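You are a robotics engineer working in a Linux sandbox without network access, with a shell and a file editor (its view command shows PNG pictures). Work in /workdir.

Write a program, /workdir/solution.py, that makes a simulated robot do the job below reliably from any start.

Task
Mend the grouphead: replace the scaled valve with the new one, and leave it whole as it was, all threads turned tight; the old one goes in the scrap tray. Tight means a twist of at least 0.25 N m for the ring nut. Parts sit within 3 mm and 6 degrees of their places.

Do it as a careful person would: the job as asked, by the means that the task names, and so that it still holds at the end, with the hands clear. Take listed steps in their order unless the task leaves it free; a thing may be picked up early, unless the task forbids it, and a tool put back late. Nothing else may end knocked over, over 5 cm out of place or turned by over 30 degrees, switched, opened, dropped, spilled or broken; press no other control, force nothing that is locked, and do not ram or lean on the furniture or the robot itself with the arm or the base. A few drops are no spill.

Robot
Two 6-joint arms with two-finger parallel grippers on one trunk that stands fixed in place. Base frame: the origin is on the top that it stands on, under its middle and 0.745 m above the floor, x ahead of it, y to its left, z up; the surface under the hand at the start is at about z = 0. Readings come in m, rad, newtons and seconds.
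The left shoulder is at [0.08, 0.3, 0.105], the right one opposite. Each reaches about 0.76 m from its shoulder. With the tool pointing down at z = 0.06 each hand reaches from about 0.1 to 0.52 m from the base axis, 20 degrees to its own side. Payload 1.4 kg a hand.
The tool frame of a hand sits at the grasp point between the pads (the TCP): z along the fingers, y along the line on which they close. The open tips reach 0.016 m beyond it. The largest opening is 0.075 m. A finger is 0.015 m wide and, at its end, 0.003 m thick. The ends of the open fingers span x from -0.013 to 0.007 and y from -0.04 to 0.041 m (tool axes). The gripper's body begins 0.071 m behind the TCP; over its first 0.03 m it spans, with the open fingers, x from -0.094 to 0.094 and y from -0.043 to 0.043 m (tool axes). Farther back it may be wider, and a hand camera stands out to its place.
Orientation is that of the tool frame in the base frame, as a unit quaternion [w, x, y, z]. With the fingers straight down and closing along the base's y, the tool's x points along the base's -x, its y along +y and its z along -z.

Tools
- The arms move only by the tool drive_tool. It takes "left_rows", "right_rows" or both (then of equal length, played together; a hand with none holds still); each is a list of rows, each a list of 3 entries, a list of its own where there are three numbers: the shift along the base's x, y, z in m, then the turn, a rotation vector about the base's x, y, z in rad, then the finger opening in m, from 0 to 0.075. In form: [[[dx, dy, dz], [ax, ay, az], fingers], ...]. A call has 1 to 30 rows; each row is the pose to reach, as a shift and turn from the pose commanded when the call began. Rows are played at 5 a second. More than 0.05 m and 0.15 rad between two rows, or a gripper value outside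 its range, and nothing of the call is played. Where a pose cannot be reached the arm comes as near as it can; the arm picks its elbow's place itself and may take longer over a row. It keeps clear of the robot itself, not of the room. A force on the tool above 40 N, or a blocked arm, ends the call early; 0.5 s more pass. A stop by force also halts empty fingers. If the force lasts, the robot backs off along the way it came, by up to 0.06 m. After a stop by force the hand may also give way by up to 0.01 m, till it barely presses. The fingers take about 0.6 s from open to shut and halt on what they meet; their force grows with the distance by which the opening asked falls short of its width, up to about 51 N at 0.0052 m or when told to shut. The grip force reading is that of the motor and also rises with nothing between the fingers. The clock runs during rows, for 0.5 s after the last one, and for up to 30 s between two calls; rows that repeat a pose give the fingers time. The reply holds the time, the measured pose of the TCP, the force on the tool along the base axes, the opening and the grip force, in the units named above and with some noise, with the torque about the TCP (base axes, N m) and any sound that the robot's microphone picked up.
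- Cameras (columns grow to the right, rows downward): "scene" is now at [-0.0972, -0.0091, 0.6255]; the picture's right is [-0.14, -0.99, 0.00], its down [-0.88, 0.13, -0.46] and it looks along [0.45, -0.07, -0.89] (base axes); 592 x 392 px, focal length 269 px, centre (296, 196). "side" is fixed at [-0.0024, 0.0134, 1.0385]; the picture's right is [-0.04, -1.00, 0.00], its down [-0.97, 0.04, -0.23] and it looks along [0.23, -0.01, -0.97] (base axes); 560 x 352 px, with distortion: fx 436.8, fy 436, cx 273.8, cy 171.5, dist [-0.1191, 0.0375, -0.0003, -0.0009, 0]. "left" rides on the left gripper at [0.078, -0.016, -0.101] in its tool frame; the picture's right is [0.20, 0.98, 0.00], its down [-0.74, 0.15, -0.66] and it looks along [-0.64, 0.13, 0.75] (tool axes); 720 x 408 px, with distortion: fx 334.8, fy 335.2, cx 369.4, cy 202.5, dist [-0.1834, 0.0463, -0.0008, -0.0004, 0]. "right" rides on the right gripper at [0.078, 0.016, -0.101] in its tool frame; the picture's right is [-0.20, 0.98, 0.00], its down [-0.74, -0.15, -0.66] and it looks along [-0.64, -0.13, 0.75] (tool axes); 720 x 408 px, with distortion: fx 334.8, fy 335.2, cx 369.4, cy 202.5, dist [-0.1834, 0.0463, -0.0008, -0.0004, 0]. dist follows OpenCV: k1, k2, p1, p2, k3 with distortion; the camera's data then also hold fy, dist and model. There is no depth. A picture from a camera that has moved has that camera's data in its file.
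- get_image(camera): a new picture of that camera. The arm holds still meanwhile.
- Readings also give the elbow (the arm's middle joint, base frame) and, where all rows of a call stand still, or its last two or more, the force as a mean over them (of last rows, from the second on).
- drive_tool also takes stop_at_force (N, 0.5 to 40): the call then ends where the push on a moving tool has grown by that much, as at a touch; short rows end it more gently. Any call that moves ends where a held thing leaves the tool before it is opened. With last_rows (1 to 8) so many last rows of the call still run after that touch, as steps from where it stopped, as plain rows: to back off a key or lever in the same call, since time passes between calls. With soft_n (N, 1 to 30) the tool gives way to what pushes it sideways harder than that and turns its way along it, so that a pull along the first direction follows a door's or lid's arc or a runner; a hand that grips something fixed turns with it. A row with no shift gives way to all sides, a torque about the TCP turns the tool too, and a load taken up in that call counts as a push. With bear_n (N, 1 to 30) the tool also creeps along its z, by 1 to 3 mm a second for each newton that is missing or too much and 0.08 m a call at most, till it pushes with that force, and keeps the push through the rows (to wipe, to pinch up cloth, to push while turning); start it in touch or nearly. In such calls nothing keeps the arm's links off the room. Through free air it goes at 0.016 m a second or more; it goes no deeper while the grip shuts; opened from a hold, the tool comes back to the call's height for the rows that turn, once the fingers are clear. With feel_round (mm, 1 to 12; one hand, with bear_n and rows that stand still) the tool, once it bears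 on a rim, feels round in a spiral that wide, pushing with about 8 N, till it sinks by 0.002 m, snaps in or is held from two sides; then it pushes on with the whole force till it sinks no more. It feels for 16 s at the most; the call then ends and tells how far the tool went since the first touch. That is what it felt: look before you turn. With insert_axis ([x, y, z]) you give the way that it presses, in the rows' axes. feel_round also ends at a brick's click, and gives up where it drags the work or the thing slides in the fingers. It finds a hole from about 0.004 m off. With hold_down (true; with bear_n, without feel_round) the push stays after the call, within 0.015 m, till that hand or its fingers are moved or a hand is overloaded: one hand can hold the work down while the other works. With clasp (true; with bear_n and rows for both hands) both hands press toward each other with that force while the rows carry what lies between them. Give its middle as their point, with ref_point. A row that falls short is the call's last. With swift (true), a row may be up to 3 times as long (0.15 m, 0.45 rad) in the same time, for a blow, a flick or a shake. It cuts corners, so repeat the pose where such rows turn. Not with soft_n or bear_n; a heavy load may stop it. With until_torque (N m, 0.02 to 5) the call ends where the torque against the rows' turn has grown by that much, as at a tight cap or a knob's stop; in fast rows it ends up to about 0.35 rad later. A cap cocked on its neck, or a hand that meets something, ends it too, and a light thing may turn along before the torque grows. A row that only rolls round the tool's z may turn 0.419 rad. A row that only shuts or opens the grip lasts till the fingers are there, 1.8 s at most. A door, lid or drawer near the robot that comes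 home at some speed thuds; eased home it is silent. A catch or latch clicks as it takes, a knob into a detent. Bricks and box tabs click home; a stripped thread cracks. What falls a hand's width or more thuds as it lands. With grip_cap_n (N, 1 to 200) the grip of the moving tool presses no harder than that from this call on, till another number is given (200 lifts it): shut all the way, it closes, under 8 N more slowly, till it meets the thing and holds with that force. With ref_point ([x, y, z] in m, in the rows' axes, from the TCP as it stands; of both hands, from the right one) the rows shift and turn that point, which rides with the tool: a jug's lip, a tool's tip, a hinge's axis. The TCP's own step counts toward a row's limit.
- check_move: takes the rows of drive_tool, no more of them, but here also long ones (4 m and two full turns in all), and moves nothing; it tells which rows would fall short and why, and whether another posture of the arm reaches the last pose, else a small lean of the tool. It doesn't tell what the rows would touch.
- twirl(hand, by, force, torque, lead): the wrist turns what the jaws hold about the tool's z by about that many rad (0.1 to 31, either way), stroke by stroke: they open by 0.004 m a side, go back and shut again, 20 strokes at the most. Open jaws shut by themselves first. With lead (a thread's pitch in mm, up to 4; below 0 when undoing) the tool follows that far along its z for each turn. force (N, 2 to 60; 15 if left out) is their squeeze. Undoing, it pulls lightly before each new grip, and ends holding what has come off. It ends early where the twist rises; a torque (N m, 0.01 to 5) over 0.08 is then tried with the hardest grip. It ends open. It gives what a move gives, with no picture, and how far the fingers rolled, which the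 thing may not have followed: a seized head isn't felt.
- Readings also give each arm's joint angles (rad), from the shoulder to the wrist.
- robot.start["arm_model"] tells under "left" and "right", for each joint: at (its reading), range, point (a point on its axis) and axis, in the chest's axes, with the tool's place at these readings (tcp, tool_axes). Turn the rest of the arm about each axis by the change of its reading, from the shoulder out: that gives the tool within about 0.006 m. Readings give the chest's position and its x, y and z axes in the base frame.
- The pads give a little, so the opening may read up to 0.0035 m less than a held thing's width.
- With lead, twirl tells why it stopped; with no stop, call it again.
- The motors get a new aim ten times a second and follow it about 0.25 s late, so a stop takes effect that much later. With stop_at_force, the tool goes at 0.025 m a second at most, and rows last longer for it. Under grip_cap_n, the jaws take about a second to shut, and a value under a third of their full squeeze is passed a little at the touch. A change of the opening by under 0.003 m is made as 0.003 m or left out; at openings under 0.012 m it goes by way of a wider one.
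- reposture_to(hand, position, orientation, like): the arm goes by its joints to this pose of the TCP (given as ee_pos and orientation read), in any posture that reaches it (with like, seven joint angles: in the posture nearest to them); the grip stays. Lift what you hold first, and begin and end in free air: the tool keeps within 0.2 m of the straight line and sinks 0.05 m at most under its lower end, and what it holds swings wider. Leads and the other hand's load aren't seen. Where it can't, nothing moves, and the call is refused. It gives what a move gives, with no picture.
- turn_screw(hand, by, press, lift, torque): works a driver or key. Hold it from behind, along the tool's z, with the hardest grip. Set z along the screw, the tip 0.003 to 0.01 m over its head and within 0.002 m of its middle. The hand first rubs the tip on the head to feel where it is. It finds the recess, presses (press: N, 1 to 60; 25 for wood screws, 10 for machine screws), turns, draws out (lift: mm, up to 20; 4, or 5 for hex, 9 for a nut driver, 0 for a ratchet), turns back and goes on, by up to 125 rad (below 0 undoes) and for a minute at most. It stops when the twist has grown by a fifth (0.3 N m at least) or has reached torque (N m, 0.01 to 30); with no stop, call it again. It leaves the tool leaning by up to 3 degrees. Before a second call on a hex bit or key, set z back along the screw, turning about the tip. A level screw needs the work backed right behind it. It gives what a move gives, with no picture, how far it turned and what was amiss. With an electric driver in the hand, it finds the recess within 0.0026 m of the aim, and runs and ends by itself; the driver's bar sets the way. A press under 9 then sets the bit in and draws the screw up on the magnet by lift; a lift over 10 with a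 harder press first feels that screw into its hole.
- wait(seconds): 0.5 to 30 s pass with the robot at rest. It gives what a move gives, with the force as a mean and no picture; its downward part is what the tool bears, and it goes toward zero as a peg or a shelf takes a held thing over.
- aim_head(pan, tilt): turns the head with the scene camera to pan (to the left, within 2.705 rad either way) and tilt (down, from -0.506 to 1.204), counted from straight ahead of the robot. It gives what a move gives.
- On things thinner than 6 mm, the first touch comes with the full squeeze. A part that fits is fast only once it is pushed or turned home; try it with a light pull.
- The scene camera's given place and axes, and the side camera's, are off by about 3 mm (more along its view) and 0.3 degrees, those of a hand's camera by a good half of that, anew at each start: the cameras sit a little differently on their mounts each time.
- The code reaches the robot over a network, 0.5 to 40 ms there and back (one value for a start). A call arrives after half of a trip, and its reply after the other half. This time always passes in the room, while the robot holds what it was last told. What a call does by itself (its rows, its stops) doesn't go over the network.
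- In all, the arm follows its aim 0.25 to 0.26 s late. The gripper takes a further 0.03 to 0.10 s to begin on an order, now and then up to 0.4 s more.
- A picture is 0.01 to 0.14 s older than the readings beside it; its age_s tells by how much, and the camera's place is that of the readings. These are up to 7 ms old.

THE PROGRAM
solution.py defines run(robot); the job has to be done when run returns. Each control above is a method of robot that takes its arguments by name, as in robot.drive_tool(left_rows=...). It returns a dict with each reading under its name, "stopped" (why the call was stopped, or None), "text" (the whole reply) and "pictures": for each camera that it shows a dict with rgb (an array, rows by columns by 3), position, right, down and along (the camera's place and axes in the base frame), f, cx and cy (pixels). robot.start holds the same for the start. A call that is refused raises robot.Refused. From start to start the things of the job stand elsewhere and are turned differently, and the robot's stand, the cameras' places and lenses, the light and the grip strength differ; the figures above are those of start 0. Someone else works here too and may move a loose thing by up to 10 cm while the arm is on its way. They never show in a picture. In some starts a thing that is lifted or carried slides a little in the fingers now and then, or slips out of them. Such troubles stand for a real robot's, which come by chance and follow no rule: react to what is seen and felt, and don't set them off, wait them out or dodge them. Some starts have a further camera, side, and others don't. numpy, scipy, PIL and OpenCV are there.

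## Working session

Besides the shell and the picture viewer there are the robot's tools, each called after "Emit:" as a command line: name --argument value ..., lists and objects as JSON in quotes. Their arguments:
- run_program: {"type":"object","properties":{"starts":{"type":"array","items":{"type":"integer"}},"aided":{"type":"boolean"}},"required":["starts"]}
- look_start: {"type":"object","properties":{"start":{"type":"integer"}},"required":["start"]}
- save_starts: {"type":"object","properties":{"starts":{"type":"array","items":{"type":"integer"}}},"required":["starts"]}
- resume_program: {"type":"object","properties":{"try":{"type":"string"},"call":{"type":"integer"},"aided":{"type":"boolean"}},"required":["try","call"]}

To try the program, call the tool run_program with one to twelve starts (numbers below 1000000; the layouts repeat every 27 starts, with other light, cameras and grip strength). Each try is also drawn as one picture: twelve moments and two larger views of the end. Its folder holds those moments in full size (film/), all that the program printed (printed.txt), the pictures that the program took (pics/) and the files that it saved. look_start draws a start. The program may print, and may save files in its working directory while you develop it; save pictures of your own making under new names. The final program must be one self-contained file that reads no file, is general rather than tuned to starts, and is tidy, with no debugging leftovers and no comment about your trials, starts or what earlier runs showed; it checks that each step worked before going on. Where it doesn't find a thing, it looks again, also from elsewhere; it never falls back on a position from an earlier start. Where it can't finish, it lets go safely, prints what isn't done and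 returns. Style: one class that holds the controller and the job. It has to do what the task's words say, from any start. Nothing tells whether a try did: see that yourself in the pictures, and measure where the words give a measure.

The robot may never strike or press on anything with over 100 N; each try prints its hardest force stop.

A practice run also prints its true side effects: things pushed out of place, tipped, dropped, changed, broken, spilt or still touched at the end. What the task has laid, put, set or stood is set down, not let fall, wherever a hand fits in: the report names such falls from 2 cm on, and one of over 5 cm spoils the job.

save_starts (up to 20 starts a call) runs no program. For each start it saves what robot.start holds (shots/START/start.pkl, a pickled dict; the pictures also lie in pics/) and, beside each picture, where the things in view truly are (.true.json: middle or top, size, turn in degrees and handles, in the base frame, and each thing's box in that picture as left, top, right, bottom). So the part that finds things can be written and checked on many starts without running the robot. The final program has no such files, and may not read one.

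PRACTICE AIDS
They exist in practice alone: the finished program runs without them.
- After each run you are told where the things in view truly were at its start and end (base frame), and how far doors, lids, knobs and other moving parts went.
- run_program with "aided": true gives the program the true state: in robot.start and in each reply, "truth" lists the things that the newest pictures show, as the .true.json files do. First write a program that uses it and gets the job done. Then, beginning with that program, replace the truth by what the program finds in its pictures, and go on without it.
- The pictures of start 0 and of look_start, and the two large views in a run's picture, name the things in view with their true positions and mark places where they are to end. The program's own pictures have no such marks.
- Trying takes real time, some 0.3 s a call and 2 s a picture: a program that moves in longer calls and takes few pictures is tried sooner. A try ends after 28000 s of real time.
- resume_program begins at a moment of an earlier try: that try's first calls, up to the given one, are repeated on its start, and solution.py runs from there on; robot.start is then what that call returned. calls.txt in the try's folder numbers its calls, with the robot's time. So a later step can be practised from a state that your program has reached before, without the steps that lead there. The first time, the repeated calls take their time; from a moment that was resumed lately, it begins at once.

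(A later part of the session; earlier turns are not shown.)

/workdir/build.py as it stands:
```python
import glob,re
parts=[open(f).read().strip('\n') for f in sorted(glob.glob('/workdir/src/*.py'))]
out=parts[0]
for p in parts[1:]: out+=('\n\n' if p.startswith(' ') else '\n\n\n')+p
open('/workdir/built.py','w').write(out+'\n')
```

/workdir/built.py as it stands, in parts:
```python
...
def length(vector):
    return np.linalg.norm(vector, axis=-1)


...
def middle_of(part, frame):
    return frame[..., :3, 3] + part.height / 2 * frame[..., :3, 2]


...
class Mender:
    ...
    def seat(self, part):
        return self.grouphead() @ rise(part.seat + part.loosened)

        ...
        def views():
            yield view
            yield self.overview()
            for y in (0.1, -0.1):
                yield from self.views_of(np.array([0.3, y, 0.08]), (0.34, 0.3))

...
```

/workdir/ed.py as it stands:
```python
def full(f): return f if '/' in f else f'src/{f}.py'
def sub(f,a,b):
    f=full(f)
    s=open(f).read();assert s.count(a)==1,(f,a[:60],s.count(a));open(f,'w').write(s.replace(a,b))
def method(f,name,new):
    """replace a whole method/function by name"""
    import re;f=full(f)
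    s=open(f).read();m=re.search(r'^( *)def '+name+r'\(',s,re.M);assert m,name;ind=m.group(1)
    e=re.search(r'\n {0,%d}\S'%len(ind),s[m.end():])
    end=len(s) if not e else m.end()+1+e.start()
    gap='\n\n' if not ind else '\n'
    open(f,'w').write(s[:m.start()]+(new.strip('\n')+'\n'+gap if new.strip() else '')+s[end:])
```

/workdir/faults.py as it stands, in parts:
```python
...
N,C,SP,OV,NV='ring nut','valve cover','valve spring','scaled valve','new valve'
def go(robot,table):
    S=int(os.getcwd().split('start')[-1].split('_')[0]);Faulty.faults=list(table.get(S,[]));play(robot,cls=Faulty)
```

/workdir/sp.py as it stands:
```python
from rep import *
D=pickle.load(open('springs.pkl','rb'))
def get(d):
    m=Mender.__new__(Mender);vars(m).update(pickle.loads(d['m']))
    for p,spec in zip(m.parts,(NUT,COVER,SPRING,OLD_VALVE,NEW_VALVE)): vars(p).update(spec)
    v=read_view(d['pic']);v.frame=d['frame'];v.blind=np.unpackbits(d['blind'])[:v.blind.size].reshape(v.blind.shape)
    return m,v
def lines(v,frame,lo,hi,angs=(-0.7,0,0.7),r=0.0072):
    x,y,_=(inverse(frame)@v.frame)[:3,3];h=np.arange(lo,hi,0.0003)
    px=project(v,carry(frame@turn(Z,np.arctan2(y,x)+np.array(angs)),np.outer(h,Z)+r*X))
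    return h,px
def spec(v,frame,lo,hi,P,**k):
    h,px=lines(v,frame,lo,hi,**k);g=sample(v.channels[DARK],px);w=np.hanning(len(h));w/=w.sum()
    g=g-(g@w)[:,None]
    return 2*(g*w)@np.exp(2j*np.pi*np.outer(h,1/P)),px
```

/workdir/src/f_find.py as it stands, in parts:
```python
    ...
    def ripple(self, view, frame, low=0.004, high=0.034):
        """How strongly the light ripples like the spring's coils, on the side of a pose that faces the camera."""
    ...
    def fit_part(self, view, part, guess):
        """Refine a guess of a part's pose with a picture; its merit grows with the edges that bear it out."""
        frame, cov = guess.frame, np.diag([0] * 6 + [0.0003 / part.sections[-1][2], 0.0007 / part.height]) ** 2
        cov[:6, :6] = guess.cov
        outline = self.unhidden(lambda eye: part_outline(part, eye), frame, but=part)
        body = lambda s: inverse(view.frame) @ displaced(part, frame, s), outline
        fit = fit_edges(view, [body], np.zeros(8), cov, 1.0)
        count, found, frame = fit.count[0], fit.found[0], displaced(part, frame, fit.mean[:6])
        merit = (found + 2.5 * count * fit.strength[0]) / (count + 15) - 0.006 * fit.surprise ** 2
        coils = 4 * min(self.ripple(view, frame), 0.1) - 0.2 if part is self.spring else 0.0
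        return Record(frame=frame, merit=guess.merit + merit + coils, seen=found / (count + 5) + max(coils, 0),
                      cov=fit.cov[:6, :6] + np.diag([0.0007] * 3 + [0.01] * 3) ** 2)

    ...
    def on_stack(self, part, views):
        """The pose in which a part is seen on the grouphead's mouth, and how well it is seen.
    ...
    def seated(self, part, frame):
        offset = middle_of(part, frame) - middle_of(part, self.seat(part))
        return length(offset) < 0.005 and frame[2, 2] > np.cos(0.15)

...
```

```bash
cd /workdir; cat > t6.py <<'E'
from sp import *
import sys,re
G={}
for d in D:
    if d['l'].startswith((' on_stack',' confirm')) and 'valve spring' in d['l']: G.setdefault((d['run'],d['l']),[]).append(d)
for (run,l),ds in G.items():
    mv=[get(d) for d in ds];m=mv[-1][0];views=[v for _,v in mv]
    if l.startswith(' on_stack'):
        f,me=m.on_stack(m.spring,views);off=length(middle_of(m.spring,m.seat(m.spring))-ds[-1]['c'])
        print('S',run,ds[-1]['n'],len(views),f'trueoff {off*1000:.0f} merit {me:.2f} seated {m.seated(m.spring,f)} old',re.search(r'merit (\S+)',l).group(1))
    elif m.spring.frame is not None:
        g=Record(frame=m.spring.frame, merit=0.0, cov=np.diag([0.002, 0.002, 0.001, 0.02, 0.02, 0.06]) ** 2);r=m.fit_part(views[-1],m.spring,g)
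        print('C',run,ds[-1]['n'],f'off {length(middle_of(m.spring,r.frame)-ds[-1]["c"])*1000:.1f} seen {r.seen:.2f} ripple {m.ripple(views[-1],r.frame):.3f}',l.split()[4])
E
(OMP_NUM_THREADS=1 python t5.py 0 > tmp/a0.txt 2>&1 &  OMP_NUM_THREADS=1 python t5.py 1 > tmp/a1.txt 2>&1; wait); cat tmp/a0.txt tmp/a1.txt | awk '$8<10' | sort -k12 -n | head -8;echo;  cat tmp/a0.txt tmp/a1.txt | awk '$8>=10' | sort -k12 -n | tail -8; python t6.py > tmp/a2.txt; grep ^S tmp/a2.txt | grep -v "merit 1.00 seated True old 1.00"; grep ^C tmp/a2.txt | sort -k8 -n | head -12
```

```text
Still running in the background as job /tmp/bash_jobs.1000/23765bd411cc (pid 9650).
```

```bash
cat /tmp/bash_jobs.1000/23765bd411cc/stdout /tmp/bash_jobs.1000/23765bd411cc/stderr
```

```text
164
164
(29, 162) 264 2 dist 2 off 2.0 tilt 3/0 merit 0.59 [0.068, 0.088]
(29, 162) 345 2 dist 2 off 1.9 tilt 5/0 merit 0.65 [0.057, 0.094]
(29, 162) 282 2 dist 2 off 1.1 tilt 3/0 merit 0.68 [0.062, 0.112]
(29, 162) 489 2 dist 1 off 1.7 tilt 1/0 merit 0.77 [0.062, 0.146]
(29, 162) 417 2 dist 3 off 1.1 tilt 2/0 merit 0.79 [0.09, 0.089]
(29, 161) 262 2 dist 4 off 1.6 tilt 1/0 merit 0.90 [0.066, 0.138]

(29, 162) 393 1 dist 234 off 250.3 tilt 88/0 merit 0.48 [0.007]
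(29, 162) 539 1 dist 234 off 236.9 tilt 88/0 merit 0.48 [0.006]
(29, 162) 427 1 dist 96 off 81.5 tilt 91/0 merit 0.49 [0.002]
(29, 162) 499 1 dist 79 off 78.7 tilt 91/0 merit 0.50 [0.006]
(29, 162) 431 2 dist 85 off 103.3 tilt 90/0 merit 0.52 [0.005, 0.005]
(29, 162) 359 2 dist 85 off 98.2 tilt 90/0 merit 0.53 [0.009, 0.009]
(29, 162) 287 2 dist 85 off 96.5 tilt 90/0 merit 0.54 [0.005, 0.004]
(29, 162) 503 2 dist 85 off 95.7 tilt 91/0 merit 0.57 [0.013, 0.006]
S (25, 115) 244 1 trueoff 150 merit 0.38 seated False old 1.00
S (25, 125) 226 1 trueoff 1 merit 1.00 seated True old 0.41
S (26, 131) 236 2 trueoff 1 merit 1.00 seated True old 0.39
S (29, 152) 265 2 trueoff 137 merit 0.39 seated False old 0.52
S (29, 153) 238 2 trueoff 137 merit 0.43 seated False old 0.45
S (29, 154) 228 2 trueoff 138 merit 0.34 seated False old 0.59
S (29, 156) 269 2 trueoff 138 merit 0.41 seated False old 0.50
S (29, 158) 180 2 trueoff 1 merit 1.00 seated True old 0.43
S (29, 158) 224 2 trueoff 1 merit 1.00 seated True old 0.44
S (29, 159) 241 2 trueoff 138 merit 0.32 seated False old 0.48
C (26, 126) 221 off 64.1 seen 0.00 ripple 0.004 0/60
C (29, 162) 552 off 1.5 seen 0.54 ripple 0.045 35/60
C (29, 162) 258 off 1.7 seen 0.63 ripple 0.103 28/60
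C (29, 158) 390 off 1.1 seen 0.72 ripple 0.308 34/60
C (25, 124) 227 off 1.3 seen 0.74 ripple 0.131 35/60
C (26, 132) 205 off 1.0 seen 0.76 ripple 0.094 38/60
C (25, 125) 196 off 1.3 seen 0.86 ripple 0.080 48/60
C (26, 121) 217 off 1.6 seen 0.86 ripple 0.118 43/60
C (26, 131) 218 off 1.3 seen 0.88 ripple 0.306 44/60
C (26, 135) 200 off 1.4 seen 0.89 ripple 0.281 45/60
C (24, 102) 283 off 1.1 seen 0.91 ripple 0.189 46/60
C (29, 160) 284 off 1.4 seen 0.91 ripple 0.252 46/60
```

```bash
cd /workdir; python - <<'E'
from ed import *
sub('f_find',"coils = 4 * min(self.ripple(view, frame), 0.1) - 0.2","coils = 5 * min(self.ripple(view, frame), 0.08) - 0.2")
E
python build.py; cat > solution.py <<'E'
import sys;sys.path.insert(0,'/workdir')
from faults import *
S1=[('lift','take_off',SP),('lift','put_in',SP)]
S2=[('high','take_off',SP),('carry','put_in',SP)]
S3=[('carry','take_off',SP),('high','put_in',SP)]
T={158:S1,162:S1,131:S2,126:S2,160:S3,152:S3,161:S2,154:S3}
def run(robot): go(robot,T)
E
```

```text
(no output)
```

Emit:
run_program --starts '[158,162,131,126,160,152,161,154]' --aided true

```text
start 158: the program ran to its end; ended at 742 s after 422 calls; force stops 0; side effects: none; picture: runs/030_start158/film.png
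truly, at the start (base frame, m): new valve middle [0.367, -0.226, 0.043], turned 32.0 degrees; valve cover middle [0.35, -0.025, 0.108], turned -90.0 degrees; ring nut middle [0.35, -0.025, 0.096], turned -90.0 degrees; scrap tray top [0.28, -0.19, 0.016], turned 90.0 degrees; scrap tray middle [0.28, -0.19, 0.023], turned -90.0 degrees; spare grouphead middle [0.328, -0.025, 0.055], turned -90.0 degrees; white parts board middle [0.335, -0.025, 0.014], turned -90.0 degrees; grouphead leaflet middle [0.599, 0.065, 0.133], turned -90.0 degrees
truly, at the end (base frame, m): new valve middle [0.351, -0.026, 0.091], turned 56.0 degrees; valve cover middle [0.349, -0.026, 0.108], turned -86.0 degrees; ring nut middle [0.35, -0.025, 0.096], turned 91.0 degrees; scaled valve middle [0.284, -0.192, 0.025], turned -103.0 degrees; scrap tray top [0.28, -0.19, 0.016], turned 90.0 degrees; scrap tray middle [0.28, -0.19, 0.023], turned -90.0 degrees; spare grouphead middle [0.328, -0.025, 0.055], turned -90.0 degrees; white parts board middle [0.335, -0.025, 0.014], turned -90.0 degrees
Mishap: the valve spring slipped out of the fingers
Mishap: the valve spring slipped out of the fingers
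The grouphead is mended.

start 162: the program ran to its end; ended at 758 s after 401 calls; force stops 0; side effects: none; picture: runs/030_start162/film.png
truly, at the start (base frame, m): new valve middle [0.301, -0.079, 0.043], turned -7.0 degrees; valve cover middle [0.3, 0.125, 0.108], turned -90.0 degrees; ring nut middle [0.3, 0.125, 0.096], turned -90.0 degrees; scrap tray top [0.23, -0.04, 0.016], turned 90.0 degrees; grouphead leaflet middle [0.532, 0.165, 0.133], turned -90.0 degrees; spare grouphead middle [0.278, 0.125, 0.055], turned -90.0 degrees; white parts board middle [0.285, 0.125, 0.014], turned -90.0 degrees; scrap tray middle [0.23, -0.04, 0.023], turned -90.0 degrees
truly, at the end (base frame, m): new valve middle [0.3, 0.126, 0.091], turned 14.0 degrees; valve cover middle [0.299, 0.125, 0.108], turned -81.0 degrees; ring nut middle [0.3, 0.125, 0.096], turned 89.0 degrees; scaled valve middle [0.236, -0.03, 0.025], turned 34.0 degrees; scrap tray top [0.23, -0.04, 0.016], turned 90.0 degrees; scrap tray middle [0.23, -0.04, 0.023], turned -90.0 degrees; spare grouphead middle [0.277, 0.125, 0.055], turned -90.0 degrees; white parts board middle [0.285, 0.125, 0.014], turned -90.0 degrees; grouphead leaflet middle [0.532, 0.165, 0.133], turned -90.0 degrees
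Mishap: the valve spring slipped out of the fingers
Mishap: the valve spring slipped out of the fingers
The grouphead is mended.

start 131: the program ran to its end; ended at 711 s after 387 calls; force stops 0; side effects: none; picture: runs/030_start131/film.png
truly, at the start (base frame, m): new valve middle [0.367, -0.226, 0.043], turned 32.0 degrees; valve cover middle [0.35, -0.025, 0.108], turned -90.0 degrees; ring nut middle [0.35, -0.025, 0.096], turned -90.0 degrees; scrap tray top [0.28, -0.19, 0.016], turned 90.0 degrees; scrap tray middle [0.28, -0.19, 0.023], turned -90.0 degrees; spare grouphead middle [0.328, -0.025, 0.055], turned -90.0 degrees; white parts board middle [0.335, -0.025, 0.014], turned -90.0 degrees; grouphead leaflet middle [0.599, 0.065, 0.133], turned -90.0 degrees
truly, at the end (base frame, m): new valve middle [0.351, -0.025, 0.091], turned 64.0 degrees; valve cover middle [0.35, -0.025, 0.108], turned -87.0 degrees; ring nut middle [0.35, -0.025, 0.096], turned 92.0 degrees; scaled valve middle [0.28, -0.19, 0.025], turned -137.0 degrees; scrap tray top [0.28, -0.19, 0.016], turned 90.0 degrees; scrap tray middle [0.28, -0.19, 0.023], turned -90.0 degrees; spare grouphead middle [0.328, -0.025, 0.055], turned -90.0 degrees; white parts board middle [0.335, -0.025, 0.014], turned -90.0 degrees
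Mishap: the valve spring slipped out of the fingers
Mishap: the valve spring slipped out of the fingers
The grouphead is mended.

start 126: the program ran to its end; ended at 695 s after 384 calls; force stops 0; side effects: none; picture: runs/030_start126/film.png
truly, at the start (base frame, m): new valve middle [0.414, -0.097, 0.031], turned 28.0 degrees; valve cover middle [0.3, 0.075, 0.108], turned -90.0 degrees; ring nut middle [0.3, 0.075, 0.096], turned -90.0 degrees; scrap tray top [0.252, -0.087, 0.016], turned 154.0 degrees; grouphead leaflet middle [0.549, 0.192, 0.133], turned -88.0 degrees; spare grouphead middle [0.278, 0.075, 0.055], turned -90.0 degrees; white parts board middle [0.285, 0.075, 0.014], turned -90.0 degrees; scrap tray middle [0.252, -0.087, 0.023], turned -26.0 degrees
truly, at the end (base frame, m): new valve middle [0.3, 0.076, 0.091], turned 59.0 degrees; valve cover middle [0.3, 0.075, 0.108], turned -89.0 degrees; ring nut middle [0.3, 0.075, 0.096], turned 75.0 degrees; scaled valve middle [0.254, -0.088, 0.025], turned -108.0 degrees; scrap tray top [0.252, -0.087, 0.016], turned 154.0 degrees; scrap tray middle [0.252, -0.087, 0.023], turned -26.0 degrees; spare grouphead middle [0.278, 0.075, 0.055], turned -90.0 degrees; grouphead leaflet middle [0.549, 0.192, 0.133], turned -88.0 degrees; white parts board middle [0.285, 0.075, 0.014], turned -90.0 degrees
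Mishap: the valve spring slipped out of the fingers
Mishap: the valve spring slipped out of the fingers
The grouphead is mended.

start 160: the program ran to its end; ended at 849 s after 419 calls; force stops 0; side effects: none; picture: runs/030_start160/film.png
truly, at the start (base frame, m): new valve middle [0.411, -0.141, 0.017], turned 78.0 degrees; valve cover middle [0.3, 0.075, 0.108], turned -90.0 degrees; ring nut middle [0.3, 0.075, 0.096], turned -90.0 degrees; scrap tray top [0.23, -0.09, 0.016], turned 90.0 degrees; grouphead leaflet middle [0.531, 0.218, 0.133], turned -90.0 degrees; spare grouphead middle [0.278, 0.075, 0.055], turned -90.0 degrees; white parts board middle [0.285, 0.075, 0.014], turned -90.0 degrees; scrap tray middle [0.23, -0.09, 0.023], turned -90.0 degrees
truly, at the end (base frame, m): new valve middle [0.3, 0.076, 0.091], turned -11.0 degrees; valve cover middle [0.3, 0.075, 0.108], turned -77.0 degrees; ring nut middle [0.3, 0.075, 0.096], turned 54.0 degrees; scaled valve middle [0.233, -0.087, 0.025], turned -138.0 degrees; scrap tray top [0.23, -0.09, 0.016], turned 90.0 degrees; scrap tray middle [0.23, -0.09, 0.023], turned -90.0 degrees; grouphead leaflet middle [0.531, 0.218, 0.133], turned -90.0 degrees; spare grouphead middle [0.278, 0.075, 0.055], turned -90.0 degrees; white parts board middle [0.285, 0.075, 0.014], turned -90.0 degrees
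Mishap: the valve spring slipped out of the fingers
Mishap: the valve spring slipped out of the fingers
Mishap: the valve cover is no longer where it was
The grouphead is mended.

start 152: the program ran to its end; ended at 712 s after 389 calls; force stops 0; side effects: none; picture: runs/030_start152/film.png
truly, at the start (base frame, m): new valve middle [0.441, -0.09, 0.043], turned -89.0 degrees; valve cover middle [0.35, 0.125, 0.108], turned -90.0 degrees; ring nut middle [0.35, 0.125, 0.096], turned -90.0 degrees; scrap tray top [0.311, -0.059, 0.016], turned 110.0 degrees; spare grouphead middle [0.328, 0.125, 0.055], turned -90.0 degrees; grouphead leaflet middle [0.594, 0.212, 0.133], turned -93.0 degrees; white parts board middle [0.335, 0.125, 0.014], turned -90.0 degrees; scrap tray middle [0.311, -0.059, 0.023], turned -70.0 degrees
truly, at the end (base frame, m): new valve middle [0.35, 0.125, 0.091], turned -75.0 degrees; valve cover middle [0.35, 0.125, 0.108], turned -91.0 degrees; ring nut middle [0.35, 0.125, 0.096], turned 81.0 degrees; scaled valve middle [0.312, -0.066, 0.025], turned -35.0 degrees; scrap tray top [0.311, -0.059, 0.016], turned 110.0 degrees; scrap tray middle [0.311, -0.059, 0.023], turned -70.0 degrees; spare grouphead middle [0.328, 0.125, 0.055], turned -90.0 degrees; white parts board middle [0.335, 0.125, 0.014], turned -90.0 degrees; grouphead leaflet middle [0.594, 0.212, 0.133], turned -93.0 degrees
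Mishap: the valve spring slipped out of the fingers
Mishap: the valve spring slipped out of the fingers
The grouphead is mended.

start 161: the program ran to its end; ended at 782 s after 430 calls; force stops 0; side effects: none; picture: runs/030_start161/film.png
truly, at the start (base frame, m): new valve middle [0.251, -0.321, 0.009], turned -28.0 degrees; valve cover middle [0.3, 0.025, 0.108], turned -90.0 degrees; ring nut middle [0.3, 0.025, 0.096], turned -90.0 degrees; scrap tray top [0.247, -0.131, 0.016], turned 72.0 degrees; scrap tray middle [0.247, -0.131, 0.023], turned -108.0 degrees; grouphead leaflet middle [0.55, 0.096, 0.133], turned -94.0 degrees; spare grouphead middle [0.278, 0.025, 0.055], turned -90.0 degrees; white parts board middle [0.285, 0.025, 0.014], turned -90.0 degrees
truly, at the end (base frame, m): new valve middle [0.3, 0.026, 0.091], turned 40.0 degrees; valve cover middle [0.3, 0.026, 0.108], turned -86.0 degrees; ring nut middle [0.3, 0.025, 0.096], turned 15.0 degrees; scaled valve middle [0.238, -0.128, 0.025], turned 49.0 degrees; scrap tray top [0.247, -0.131, 0.016], turned 72.0 degrees; scrap tray middle [0.247, -0.131, 0.023], turned -108.0 degrees; spare grouphead middle [0.277, 0.025, 0.055], turned -90.0 degrees; white parts board middle [0.285, 0.025, 0.014], turned -90.0 degrees; grouphead leaflet middle [0.55, 0.096, 0.133], turned -94.0 degrees
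Mishap: the valve spring slipped out of the fingers
Mishap: the valve spring slipped out of the fingers
The grouphead is mended.

start 154: the program ran to its end; ended at 756 s after 430 calls; force stops 0; side effects: none; picture: runs/030_start154/film.png
truly, at the start (base frame, m): new valve middle [0.388, -0.091, 0.043], turned 153.0 degrees; valve cover middle [0.3, 0.075, 0.108], turned -90.0 degrees; ring nut middle [0.3, 0.075, 0.096], turned -90.0 degrees; scrap tray top [0.23, -0.09, 0.016], turned 90.0 degrees; grouphead leaflet middle [0.548, 0.196, 0.133], turned -84.0 degrees; spare grouphead middle [0.278, 0.075, 0.055], turned -90.0 degrees; white parts board middle [0.285, 0.075, 0.014], turned -90.0 degrees; scrap tray middle [0.23, -0.09, 0.023], turned -90.0 degrees
truly, at the end (base frame, m): new valve middle [0.301, 0.075, 0.091], turned 178.0 degrees; valve cover middle [0.3, 0.075, 0.108], turned -89.0 degrees; ring nut middle [0.3, 0.075, 0.096], turned 78.0 degrees; scaled valve middle [0.234, -0.094, 0.025], turned -138.0 degrees; scrap tray top [0.23, -0.09, 0.016], turned 90.0 degrees; scrap tray middle [0.23, -0.09, 0.023], turned -90.0 degrees; spare grouphead middle [0.278, 0.075, 0.055], turned -90.0 degrees; grouphead leaflet middle [0.548, 0.196, 0.133], turned -84.0 degrees; white parts board middle [0.285, 0.075, 0.014], turned -90.0 degrees
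Mishap: the valve spring slipped out of the fingers
Mishap: the valve spring slipped out of the fingers
Mishap: the valve cover does not go down
The grouphead is mended.
```

```bash
cd /workdir; for d in runs/030_start*; do echo "=== $d"; grep -E "FAULT|Mishap|^ near|^ on_stack.*spring|confirm.*spring" $d/dbg.txt | cut -c1-170; done
```

```text
=== runs/030_start126
 near 19 new valve [410. -94.  25.] merit 1.43 [415.4 -98.8  30.6] err [ 1.1 -0.6 -0.4] tilt 0/0 54s
FAULT ('high', 'take_off', 'valve spring')
Mishap: the valve spring slipped out of the fingers
 on_stack 137 valve spring views 2 merit 1.00 [0. 0. 0.] err [ 0.9 -0.6  0. ] tilt 0/0
 near 179 scaled valve [257.4 -91.1  31.2] merit 1.34 [254.8 -89.2  25. ] err [ 0.5 -0.1  0. ] tilt 98/99 34s
 confirm 218 valve spring 40/60 moved [ 0.2 -0.4  0.5] before err [ 0.8  0.7 -1. ] tilt 0/0 after err [ 0.9  0.3 -0.5] tilt 1/0
FAULT ('carry', 'put_in', 'valve spring')
Mishap: the valve spring slipped out of the fingers
 on_stack 235 valve spring views 2 merit 1.00 [0. 0. 0.] err [ 0.9  0.4 -0. ] tilt 0/0
=== runs/030_start131
 near 19 new valve [ 374. -226.   25.] merit 1.33 [ 367.9 -224.9   43.3] err [-0.2 -0.6  0.3] tilt 0/0 51s
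FAULT ('high', 'take_off', 'valve spring')
Mishap: the valve spring slipped out of the fingers
 on_stack 142 valve spring views 2 merit 1.00 [0. 0. 0.] err [-0.8  0.8  0. ] tilt 0/0
 near 189 scaled valve [ 282.  -192.4   31.2] merit 1.25 [ 280.4 -188.1   26.7] err [-0.7  0.2  1.7] tilt 99/99 37s
 confirm 218 valve spring 51/60 moved [0.5 0.3 0.4] before err [-0.9  1.  -1. ] tilt 0/0 after err [-0.4  1.3 -0.6] tilt 1/0
FAULT ('carry', 'put_in', 'valve spring')
Mishap: the valve spring slipped out of the fingers
 on_stack 238 valve spring views 2 merit 1.00 [0. 0. 0.] err [-0.8 -0.2 -0. ] tilt 0/0
=== runs/030_start152
 near 19 new valve [452. -92.  25.] merit 1.31 [444.5 -89.7  43. ] err [ 0.2 -0.7 -0. ] tilt 0/0 54s
FAULT ('carry', 'take_off', 'valve spring')
Mishap: the valve spring slipped out of the fingers
 near 143 valve spring [342. 240.  25.] merit 1.15 [340.7 243.6  32.4] err [-1.2 -0.3  1.4] tilt 1/0 16s
 near 166 scaled valve [320.7 -64.8  31.2] merit 1.12 [315.3 -63.9  26.1] err [-0.2  0.1  1.1] tilt 99/99 63s
 confirm 205 valve spring 54/60 moved [0.8 0.6 0.4] before err [-1.2 -0.3  1.4] tilt 1/0 after err [-0.4  0.3  1.8] tilt 1/0
FAULT ('high', 'put_in', 'valve spring')
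Mishap: the valve spring slipped out of the fingers
 near 219 valve spring [344. 242.  25.] merit 1.14 [341.5 243.6  32.2] err [-1.4  0.8  1.2] tilt 1/0 20s
 confirm 221 valve spring 57/60 moved [1.  0.3 0.4] before err [-1.4  0.8  1.2] tilt 1/0 after err [-0.4  1.1  1.6] tilt 1/0
 on_stack 247 valve spring views 1 merit 1.00 [0. 0. 0.] err [0.4 1.4 0. ] tilt 0/0
=== runs/030_start154
 near 19 new valve [398. -92.  25.] merit 1.29 [390.  -90.6  42.4] err [ 0.7 -0.5 -0.6] tilt 0/0 52s
FAULT ('carry', 'take_off', 'valve spring')
Mishap: the valve spring slipped out of the fingers
 near 146 valve spring [294. 192.  25.] merit 1.15 [289.1 193.4  31.8] err [-0.1  0.2  0.8] tilt 1/0 16s
 near 181 scaled valve [234.6 -96.1  31.2] merit 1.28 [235.  -92.4  26.2] err [-0.2  0.2  1.2] tilt 99/99 39s
 confirm 218 valve spring 53/60 moved [0.  0.1 0.3] before err [-0.1  0.2  0.8] tilt 1/0 after err [-0.1  0.2  1.1] tilt 1/0
FAULT ('high', 'put_in', 'valve spring')
Mishap: the valve spring slipped out of the fingers
 near 232 valve spring [294. 192.  25.] merit 1.12 [289.8 192.9  32.1] err [-0.4 -0.3  1.1] tilt 2/0 18s
 confirm 234 valve spring 56/60 moved [0.2 0.3 0.3] before err [-0.4 -0.3  1.1] tilt 2/0 after err [-0.2  0.   1.4] tilt 2/0
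 on_stack 261 valve spring views 1 merit 1.00 [0. 0. 0.] err [ 0.3 -0.2  0. ] tilt 0/0
Mishap: the valve cover does not go down
=== runs/030_start158
 near 19 new valve [ 370. -228.   25.] merit 1.34 [ 363.4 -225.6   43.4] err [-0.2 -0.3  0.4] tilt 0/0 51s
FAULT ('lift', 'take_off', 'valve spring')
Mishap: the valve spring slipped out of the fingers
 on_stack 138 valve spring views 2 merit 1.00 [0. 0. 0.] err [0.1 1.9 0. ] tilt 0/0
 near 178 scaled valve [ 284.2 -189.4   31.2] merit 1.20 [ 281.4 -190.5   26.3] err [0.8 0.7 1.3] tilt 99/99 35s
 confirm 218 valve spring 32/60 moved [ 1.2 -0.4  0.1] before err [ 0.2  2.2 -1. ] tilt 0/0 after err [ 1.5  1.8 -0.9] tilt 1/0
FAULT ('lift', 'put_in', 'valve spring')
Mishap: the valve spring slipped out of the fingers
 near 236 valve spring [334.  90.  25.] merit 1.13 [332.6  92.7  32. ] err [-0.2 -0.1  1. ] tilt 3/0 21s
 confirm 241 valve spring 48/60 moved [-0.3  0.1  0.2] before err [-0.2 -0.1  1. ] tilt 3/0 after err [-0.5  0.1  1.2] tilt 2/0
 on_stack 283 valve spring views 1 merit 1.00 [0. 0. 0.] err [-1.9 -0.2  0. ] tilt 0/0
=== runs/030_start160
 near 19 new valve [ 388. -136.   25.] merit 1.02 [ 411.7 -148.5   16.6] err [ 0.9 -0.1 -0.4] tilt 115/115 71s
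FAULT ('carry', 'take_off', 'valve spring')
Mishap: the valve spring slipped out of the fingers
 near 140 valve spring [286. 182.  25.] merit 1.09 [286.7 186.2  31.9] err [-0.6  0.4  0.9] tilt 2/0 21s
 near 163 scaled valve [232.9 -99.4  31.2] merit 1.16 [232.5 -94.5  26.4] err [-0.4 -0.3  1.4] tilt 98/99 41s
 confirm 227 valve spring 36/60 moved [0.5 0.5 0.3] before err [-0.6  0.4  0.9] tilt 2/0 after err [-0.1  1.   1.2] tilt 2/0
FAULT ('high', 'put_in', 'valve spring')
Mishap: the valve spring slipped out of the fingers
 near 241 valve spring [304. 194.  25.] merit 0.81 [285.  187.4  32.7] err [-1.3  0.6  1.7] tilt 1/0 21s
 near 245 valve spring [286. 264.  25.] merit 0.06 [273.4 271.4  19.4] err [-13.   84.6 -11.6] tilt 90/0 30s
 near 251 valve spring [206. 244.  25.] merit 0.00 [206. 244.  30.] err [-80.3  57.2  -1. ] tilt 0/0 32s
 near 253 valve spring [294.  78.  25.] merit 0.01 [287.9 111.   33.7] err [  1.6 -75.8   2.7] tilt 91/0 14s
 near 257 valve spring [287.  187.3  25. ] merit 0.99 [286.2 186.9  31.5] err [-0.1  0.1  0.5] tilt 2/0 22s
 confirm 259 valve spring 37/60 moved [-0.3  0.1  0.3] before err [-0.1  0.1  0.5] tilt 2/0 after err [-0.5  0.3  0.9] tilt 1/0
 on_stack 284 valve spring views 1 merit 1.00 [0. 0. 0.] err [-0.1 -0.2  0. ] tilt 0/0
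Mishap: the valve cover is no longer where it was
 near 293 valve cover [318. 196.  25.] merit 1.12 [327.  212.1  35.9] err [0.6 0.3 0.9] tilt 1/0 54s
=== runs/030_start161
 near 20 new valve [ 250. -288.   25.] merit 1.40 [ 251.2 -316.2    9.6] err [ 0.6 -1.1  0.6] tilt 98/99 79s
FAULT ('high', 'take_off', 'valve spring')
Mishap: the valve spring slipped out of the fingers
 on_stack 137 valve spring views 2 merit 1.00 [0. 0. 0.] err [-0.1  2.1 -0. ] tilt 0/0
 near 178 scaled valve [ 249.  -129.5   34.6] merit 1.34 [ 238.2 -122.1   25.7] err [0.5 0.  0.7] tilt 99/99 42s
 confirm 236 valve spring 50/60 moved [1.5 0.2 0.5] before err [-1.  -0.7 -1. ] tilt 0/0 after err [ 0.5 -0.4 -0.5] tilt 1/0
FAULT ('carry', 'put_in', 'valve spring')
Mishap: the valve spring slipped out of the fingers
 on_stack 254 valve spring views 2 merit 0.25 [-2.   2.  14.6] err [  17.6 -128.    92.4] tilt 8/90
 near 258 valve spring [250.  56.  25.] merit 0.00 [250.   56.   44.7] err [ -29.9 -107.8   24.7] tilt 0/90 5s
 near 262 valve spring [276. 158.  25.] merit 0.92 [280.4 162.8  19.8] err [ 0.5 -1.  -0.2] tilt 90/90 26s
 confirm 264 valve spring 47/60 moved [ 0.4 -1.3  0.3] before err [ 0.5 -1.  -0.2] tilt 90/90 after err [ 0.9 -2.4  0.1] tilt 90/90
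 on_stack 291 valve spring views 1 merit 1.00 [0. 0. 0.] err [-1.8  0.5 -0. ] tilt 0/0
=== runs/030_start162
 near 19 new valve [306. -82.  25.] merit 1.37 [300.8 -80.4  43.8] err [-0.6 -0.4  0.8] tilt 0/0 46s
FAULT ('lift', 'take_off', 'valve spring')
Mishap: the valve spring slipped out of the fingers
 on_stack 135 valve spring views 2 merit 1.00 [0. 0. 0.] err [-1.1  0.8 -0. ] tilt 0/0
 near 179 scaled valve [232.8 -43.4  31.2] merit 1.30 [236.2 -30.8  25.8] err [-0.2  0.2  0.8] tilt 99/99 38s
 confirm 216 valve spring 48/60 moved [0.4 0.5 0.3] before err [ 0.5  0.3 -1. ] tilt 0/0 after err [ 0.9  0.7 -0.7] tilt 1/0
FAULT ('lift', 'put_in', 'valve spring')
Mishap: the valve spring slipped out of the fingers
 near 230 valve spring [288. 244.  25.] merit 0.80 [284.6 244.6  31.4] err [-0.5  0.6  0.4] tilt 2/0 28s
 near 234 valve spring [274. 358.  25.] merit 0.10 [300.7 368.6  16. ] err [ 15.5 124.6 -15. ] tilt 89/0 34s
 near 240 valve spring [206. 294.  25.] merit 0.00 [206. 294.  30.] err [-79.1  50.   -1. ] tilt 0/0 41s
 near 245 valve spring [306. -82.  25.] merit 0.26 [331.6 -84.   21.8] err [  46.4 -328.    -9.2] tilt 88/0 31s
 near 250 valve spring [285.1 244.6  25. ] merit 0.86 [284.3 244.3  31.7] err [-0.9  0.2  0.7] tilt 1/0 39s
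 confirm 252 valve spring 50/60 moved [0.7 0.1 0.4] before err [-0.9  0.2  0.7] tilt 1/0 after err [-0.1  0.3  1.1] tilt 2/0
 on_stack 277 valve spring views 1 merit 1.00 [0. 0. 0.] err [ 0.9 -0.4  0. ] tilt 0/0
```

```bash
cd /workdir; python build.py; cp built.py solution.py; cp built.py old/built_031.py; rm -rf old/src_031; cp -r src old/src_031; awk 'length>120' solution.py; wc -l solution.py; python -c "import ast;ast.parse(open('solution.py').read())"; diff old/built_028.py solution.py; grep -n "open(\|pickle\|truth" solution.py
```

```text
1733 solution.py
34a35
> COIL = 0.0041  # the spring's rise for each turn
1082a1084,1092
>     def ripple(self, view, frame, low=0.004, high=0.034):
>         """How strongly the light ripples like the spring's coils, on the side of a pose that faces the camera."""
>         x, y, _ = (inverse(frame) @ view.frame)[:3, 3]
>         heights = np.arange(low, high, 0.0003)
>         pixel = project(view, carry(frame @ turn(Z, np.arctan2(y, x)), np.outer(heights, Z) + 0.0072 * X))
>         light, window = sample(view.channels[DARK], pixel), np.hanning(len(heights)) * ~unseen(view, pixel)
>         light -= light @ window / (window.sum() + 1e-9)
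>         return 4 * abs(np.mean(light * window * np.exp(2j * np.pi * heights / COIL)))
> 
1090c1100
<         count, found = fit.count[0], fit.found[0]
---
>         count, found, frame = fit.count[0], fit.found[0], displaced(part, frame, fit.mean[:6])
1092c1102,1103
<         return Record(frame=displaced(part, frame, fit.mean[:6]), merit=guess.merit + merit, seen=found / (count + 5),
---
>         coils = 5 * min(self.ripple(view, frame), 0.08) - 0.2 if part is self.spring else 0.0
>         return Record(frame=frame, merit=guess.merit + merit + coils, seen=found / (count + 5) + max(coils, 0),
1150c1161
<         """Whether light steel is seen across the spring's width, rather than a stem in the dark bore."""
---
>         """Whether coils, or light steel across the spring's width, are seen rather than a stem in the dark bore."""
1158c1169,1170
<         return colour > -0.35 and light > -0.25 and not unseen(view, coils).any()
---
>         steel = colour > -0.35 and light > -0.25 and not unseen(view, coils).any()
>         return steel or self.ripple(view, self.seat(self.spring), 0.017, 0.036) > 0.12
1168c1180
<         ways = [(height, np.eye(4)) for height in np.arange(0.02 if part is self.spring else 0.0, 0.045, 0.01)]
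---
>         ways = [(height, np.eye(4), 0.0) for height in np.arange(0.02 if part is self.spring else 0.0, 0.045, 0.01)]
1170c1182
<             ways += [(0.025, tilt) for tilt in mouth @ ROUND[::4] @ turn(Y, 0.5) @ inverse(mouth)]
---
>             ways += [(0.025, tilt, 0.3) for tilt in mouth @ ROUND[::4] @ turn(Y, 0.5) @ inverse(mouth)]
1172,1173c1184,1185
<         for height, tilt in ways:
<             guess = Record(frame=tilt @ seat @ rise(height), merit=0.0,
---
>         for height, tilt, doubt in ways:
>             guess = Record(frame=tilt @ seat @ rise(height), merit=-doubt,
1382a1395,1403
>     def ease_in(self, arm, tool):
>         """Lower the held part to its seat, feeling round ever wider wherever it catches. Returns the height left."""
>         height, rounds = self.lower(arm, tool), 0
>         while height > 0.003 and rounds < 3:
>             self.feel_round(arm, (0.0035, 0.0045, 0.006)[rounds])
>             before, height = height, self.lower(arm, pose(self.miss(arm, tool) * [1, 1, 0]) @ tool)
>             rounds = rounds + 1 if height > before - 0.005 else 0
>         return height
> 
1442,1446c1463
<         height = self.lower(arm, tool)
<         for radius in (0.0035, 0.0045, 0.006):
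<             if goal.seat and height > 0.003:
<                 self.feel_round(arm, radius)
<                 height = self.lower(arm, pose(self.miss(arm, tool) * [1, 1, 0]) @ tool)
---
>         height = self.ease_in(arm, tool) if goal.seat else self.lower(arm, tool)
```

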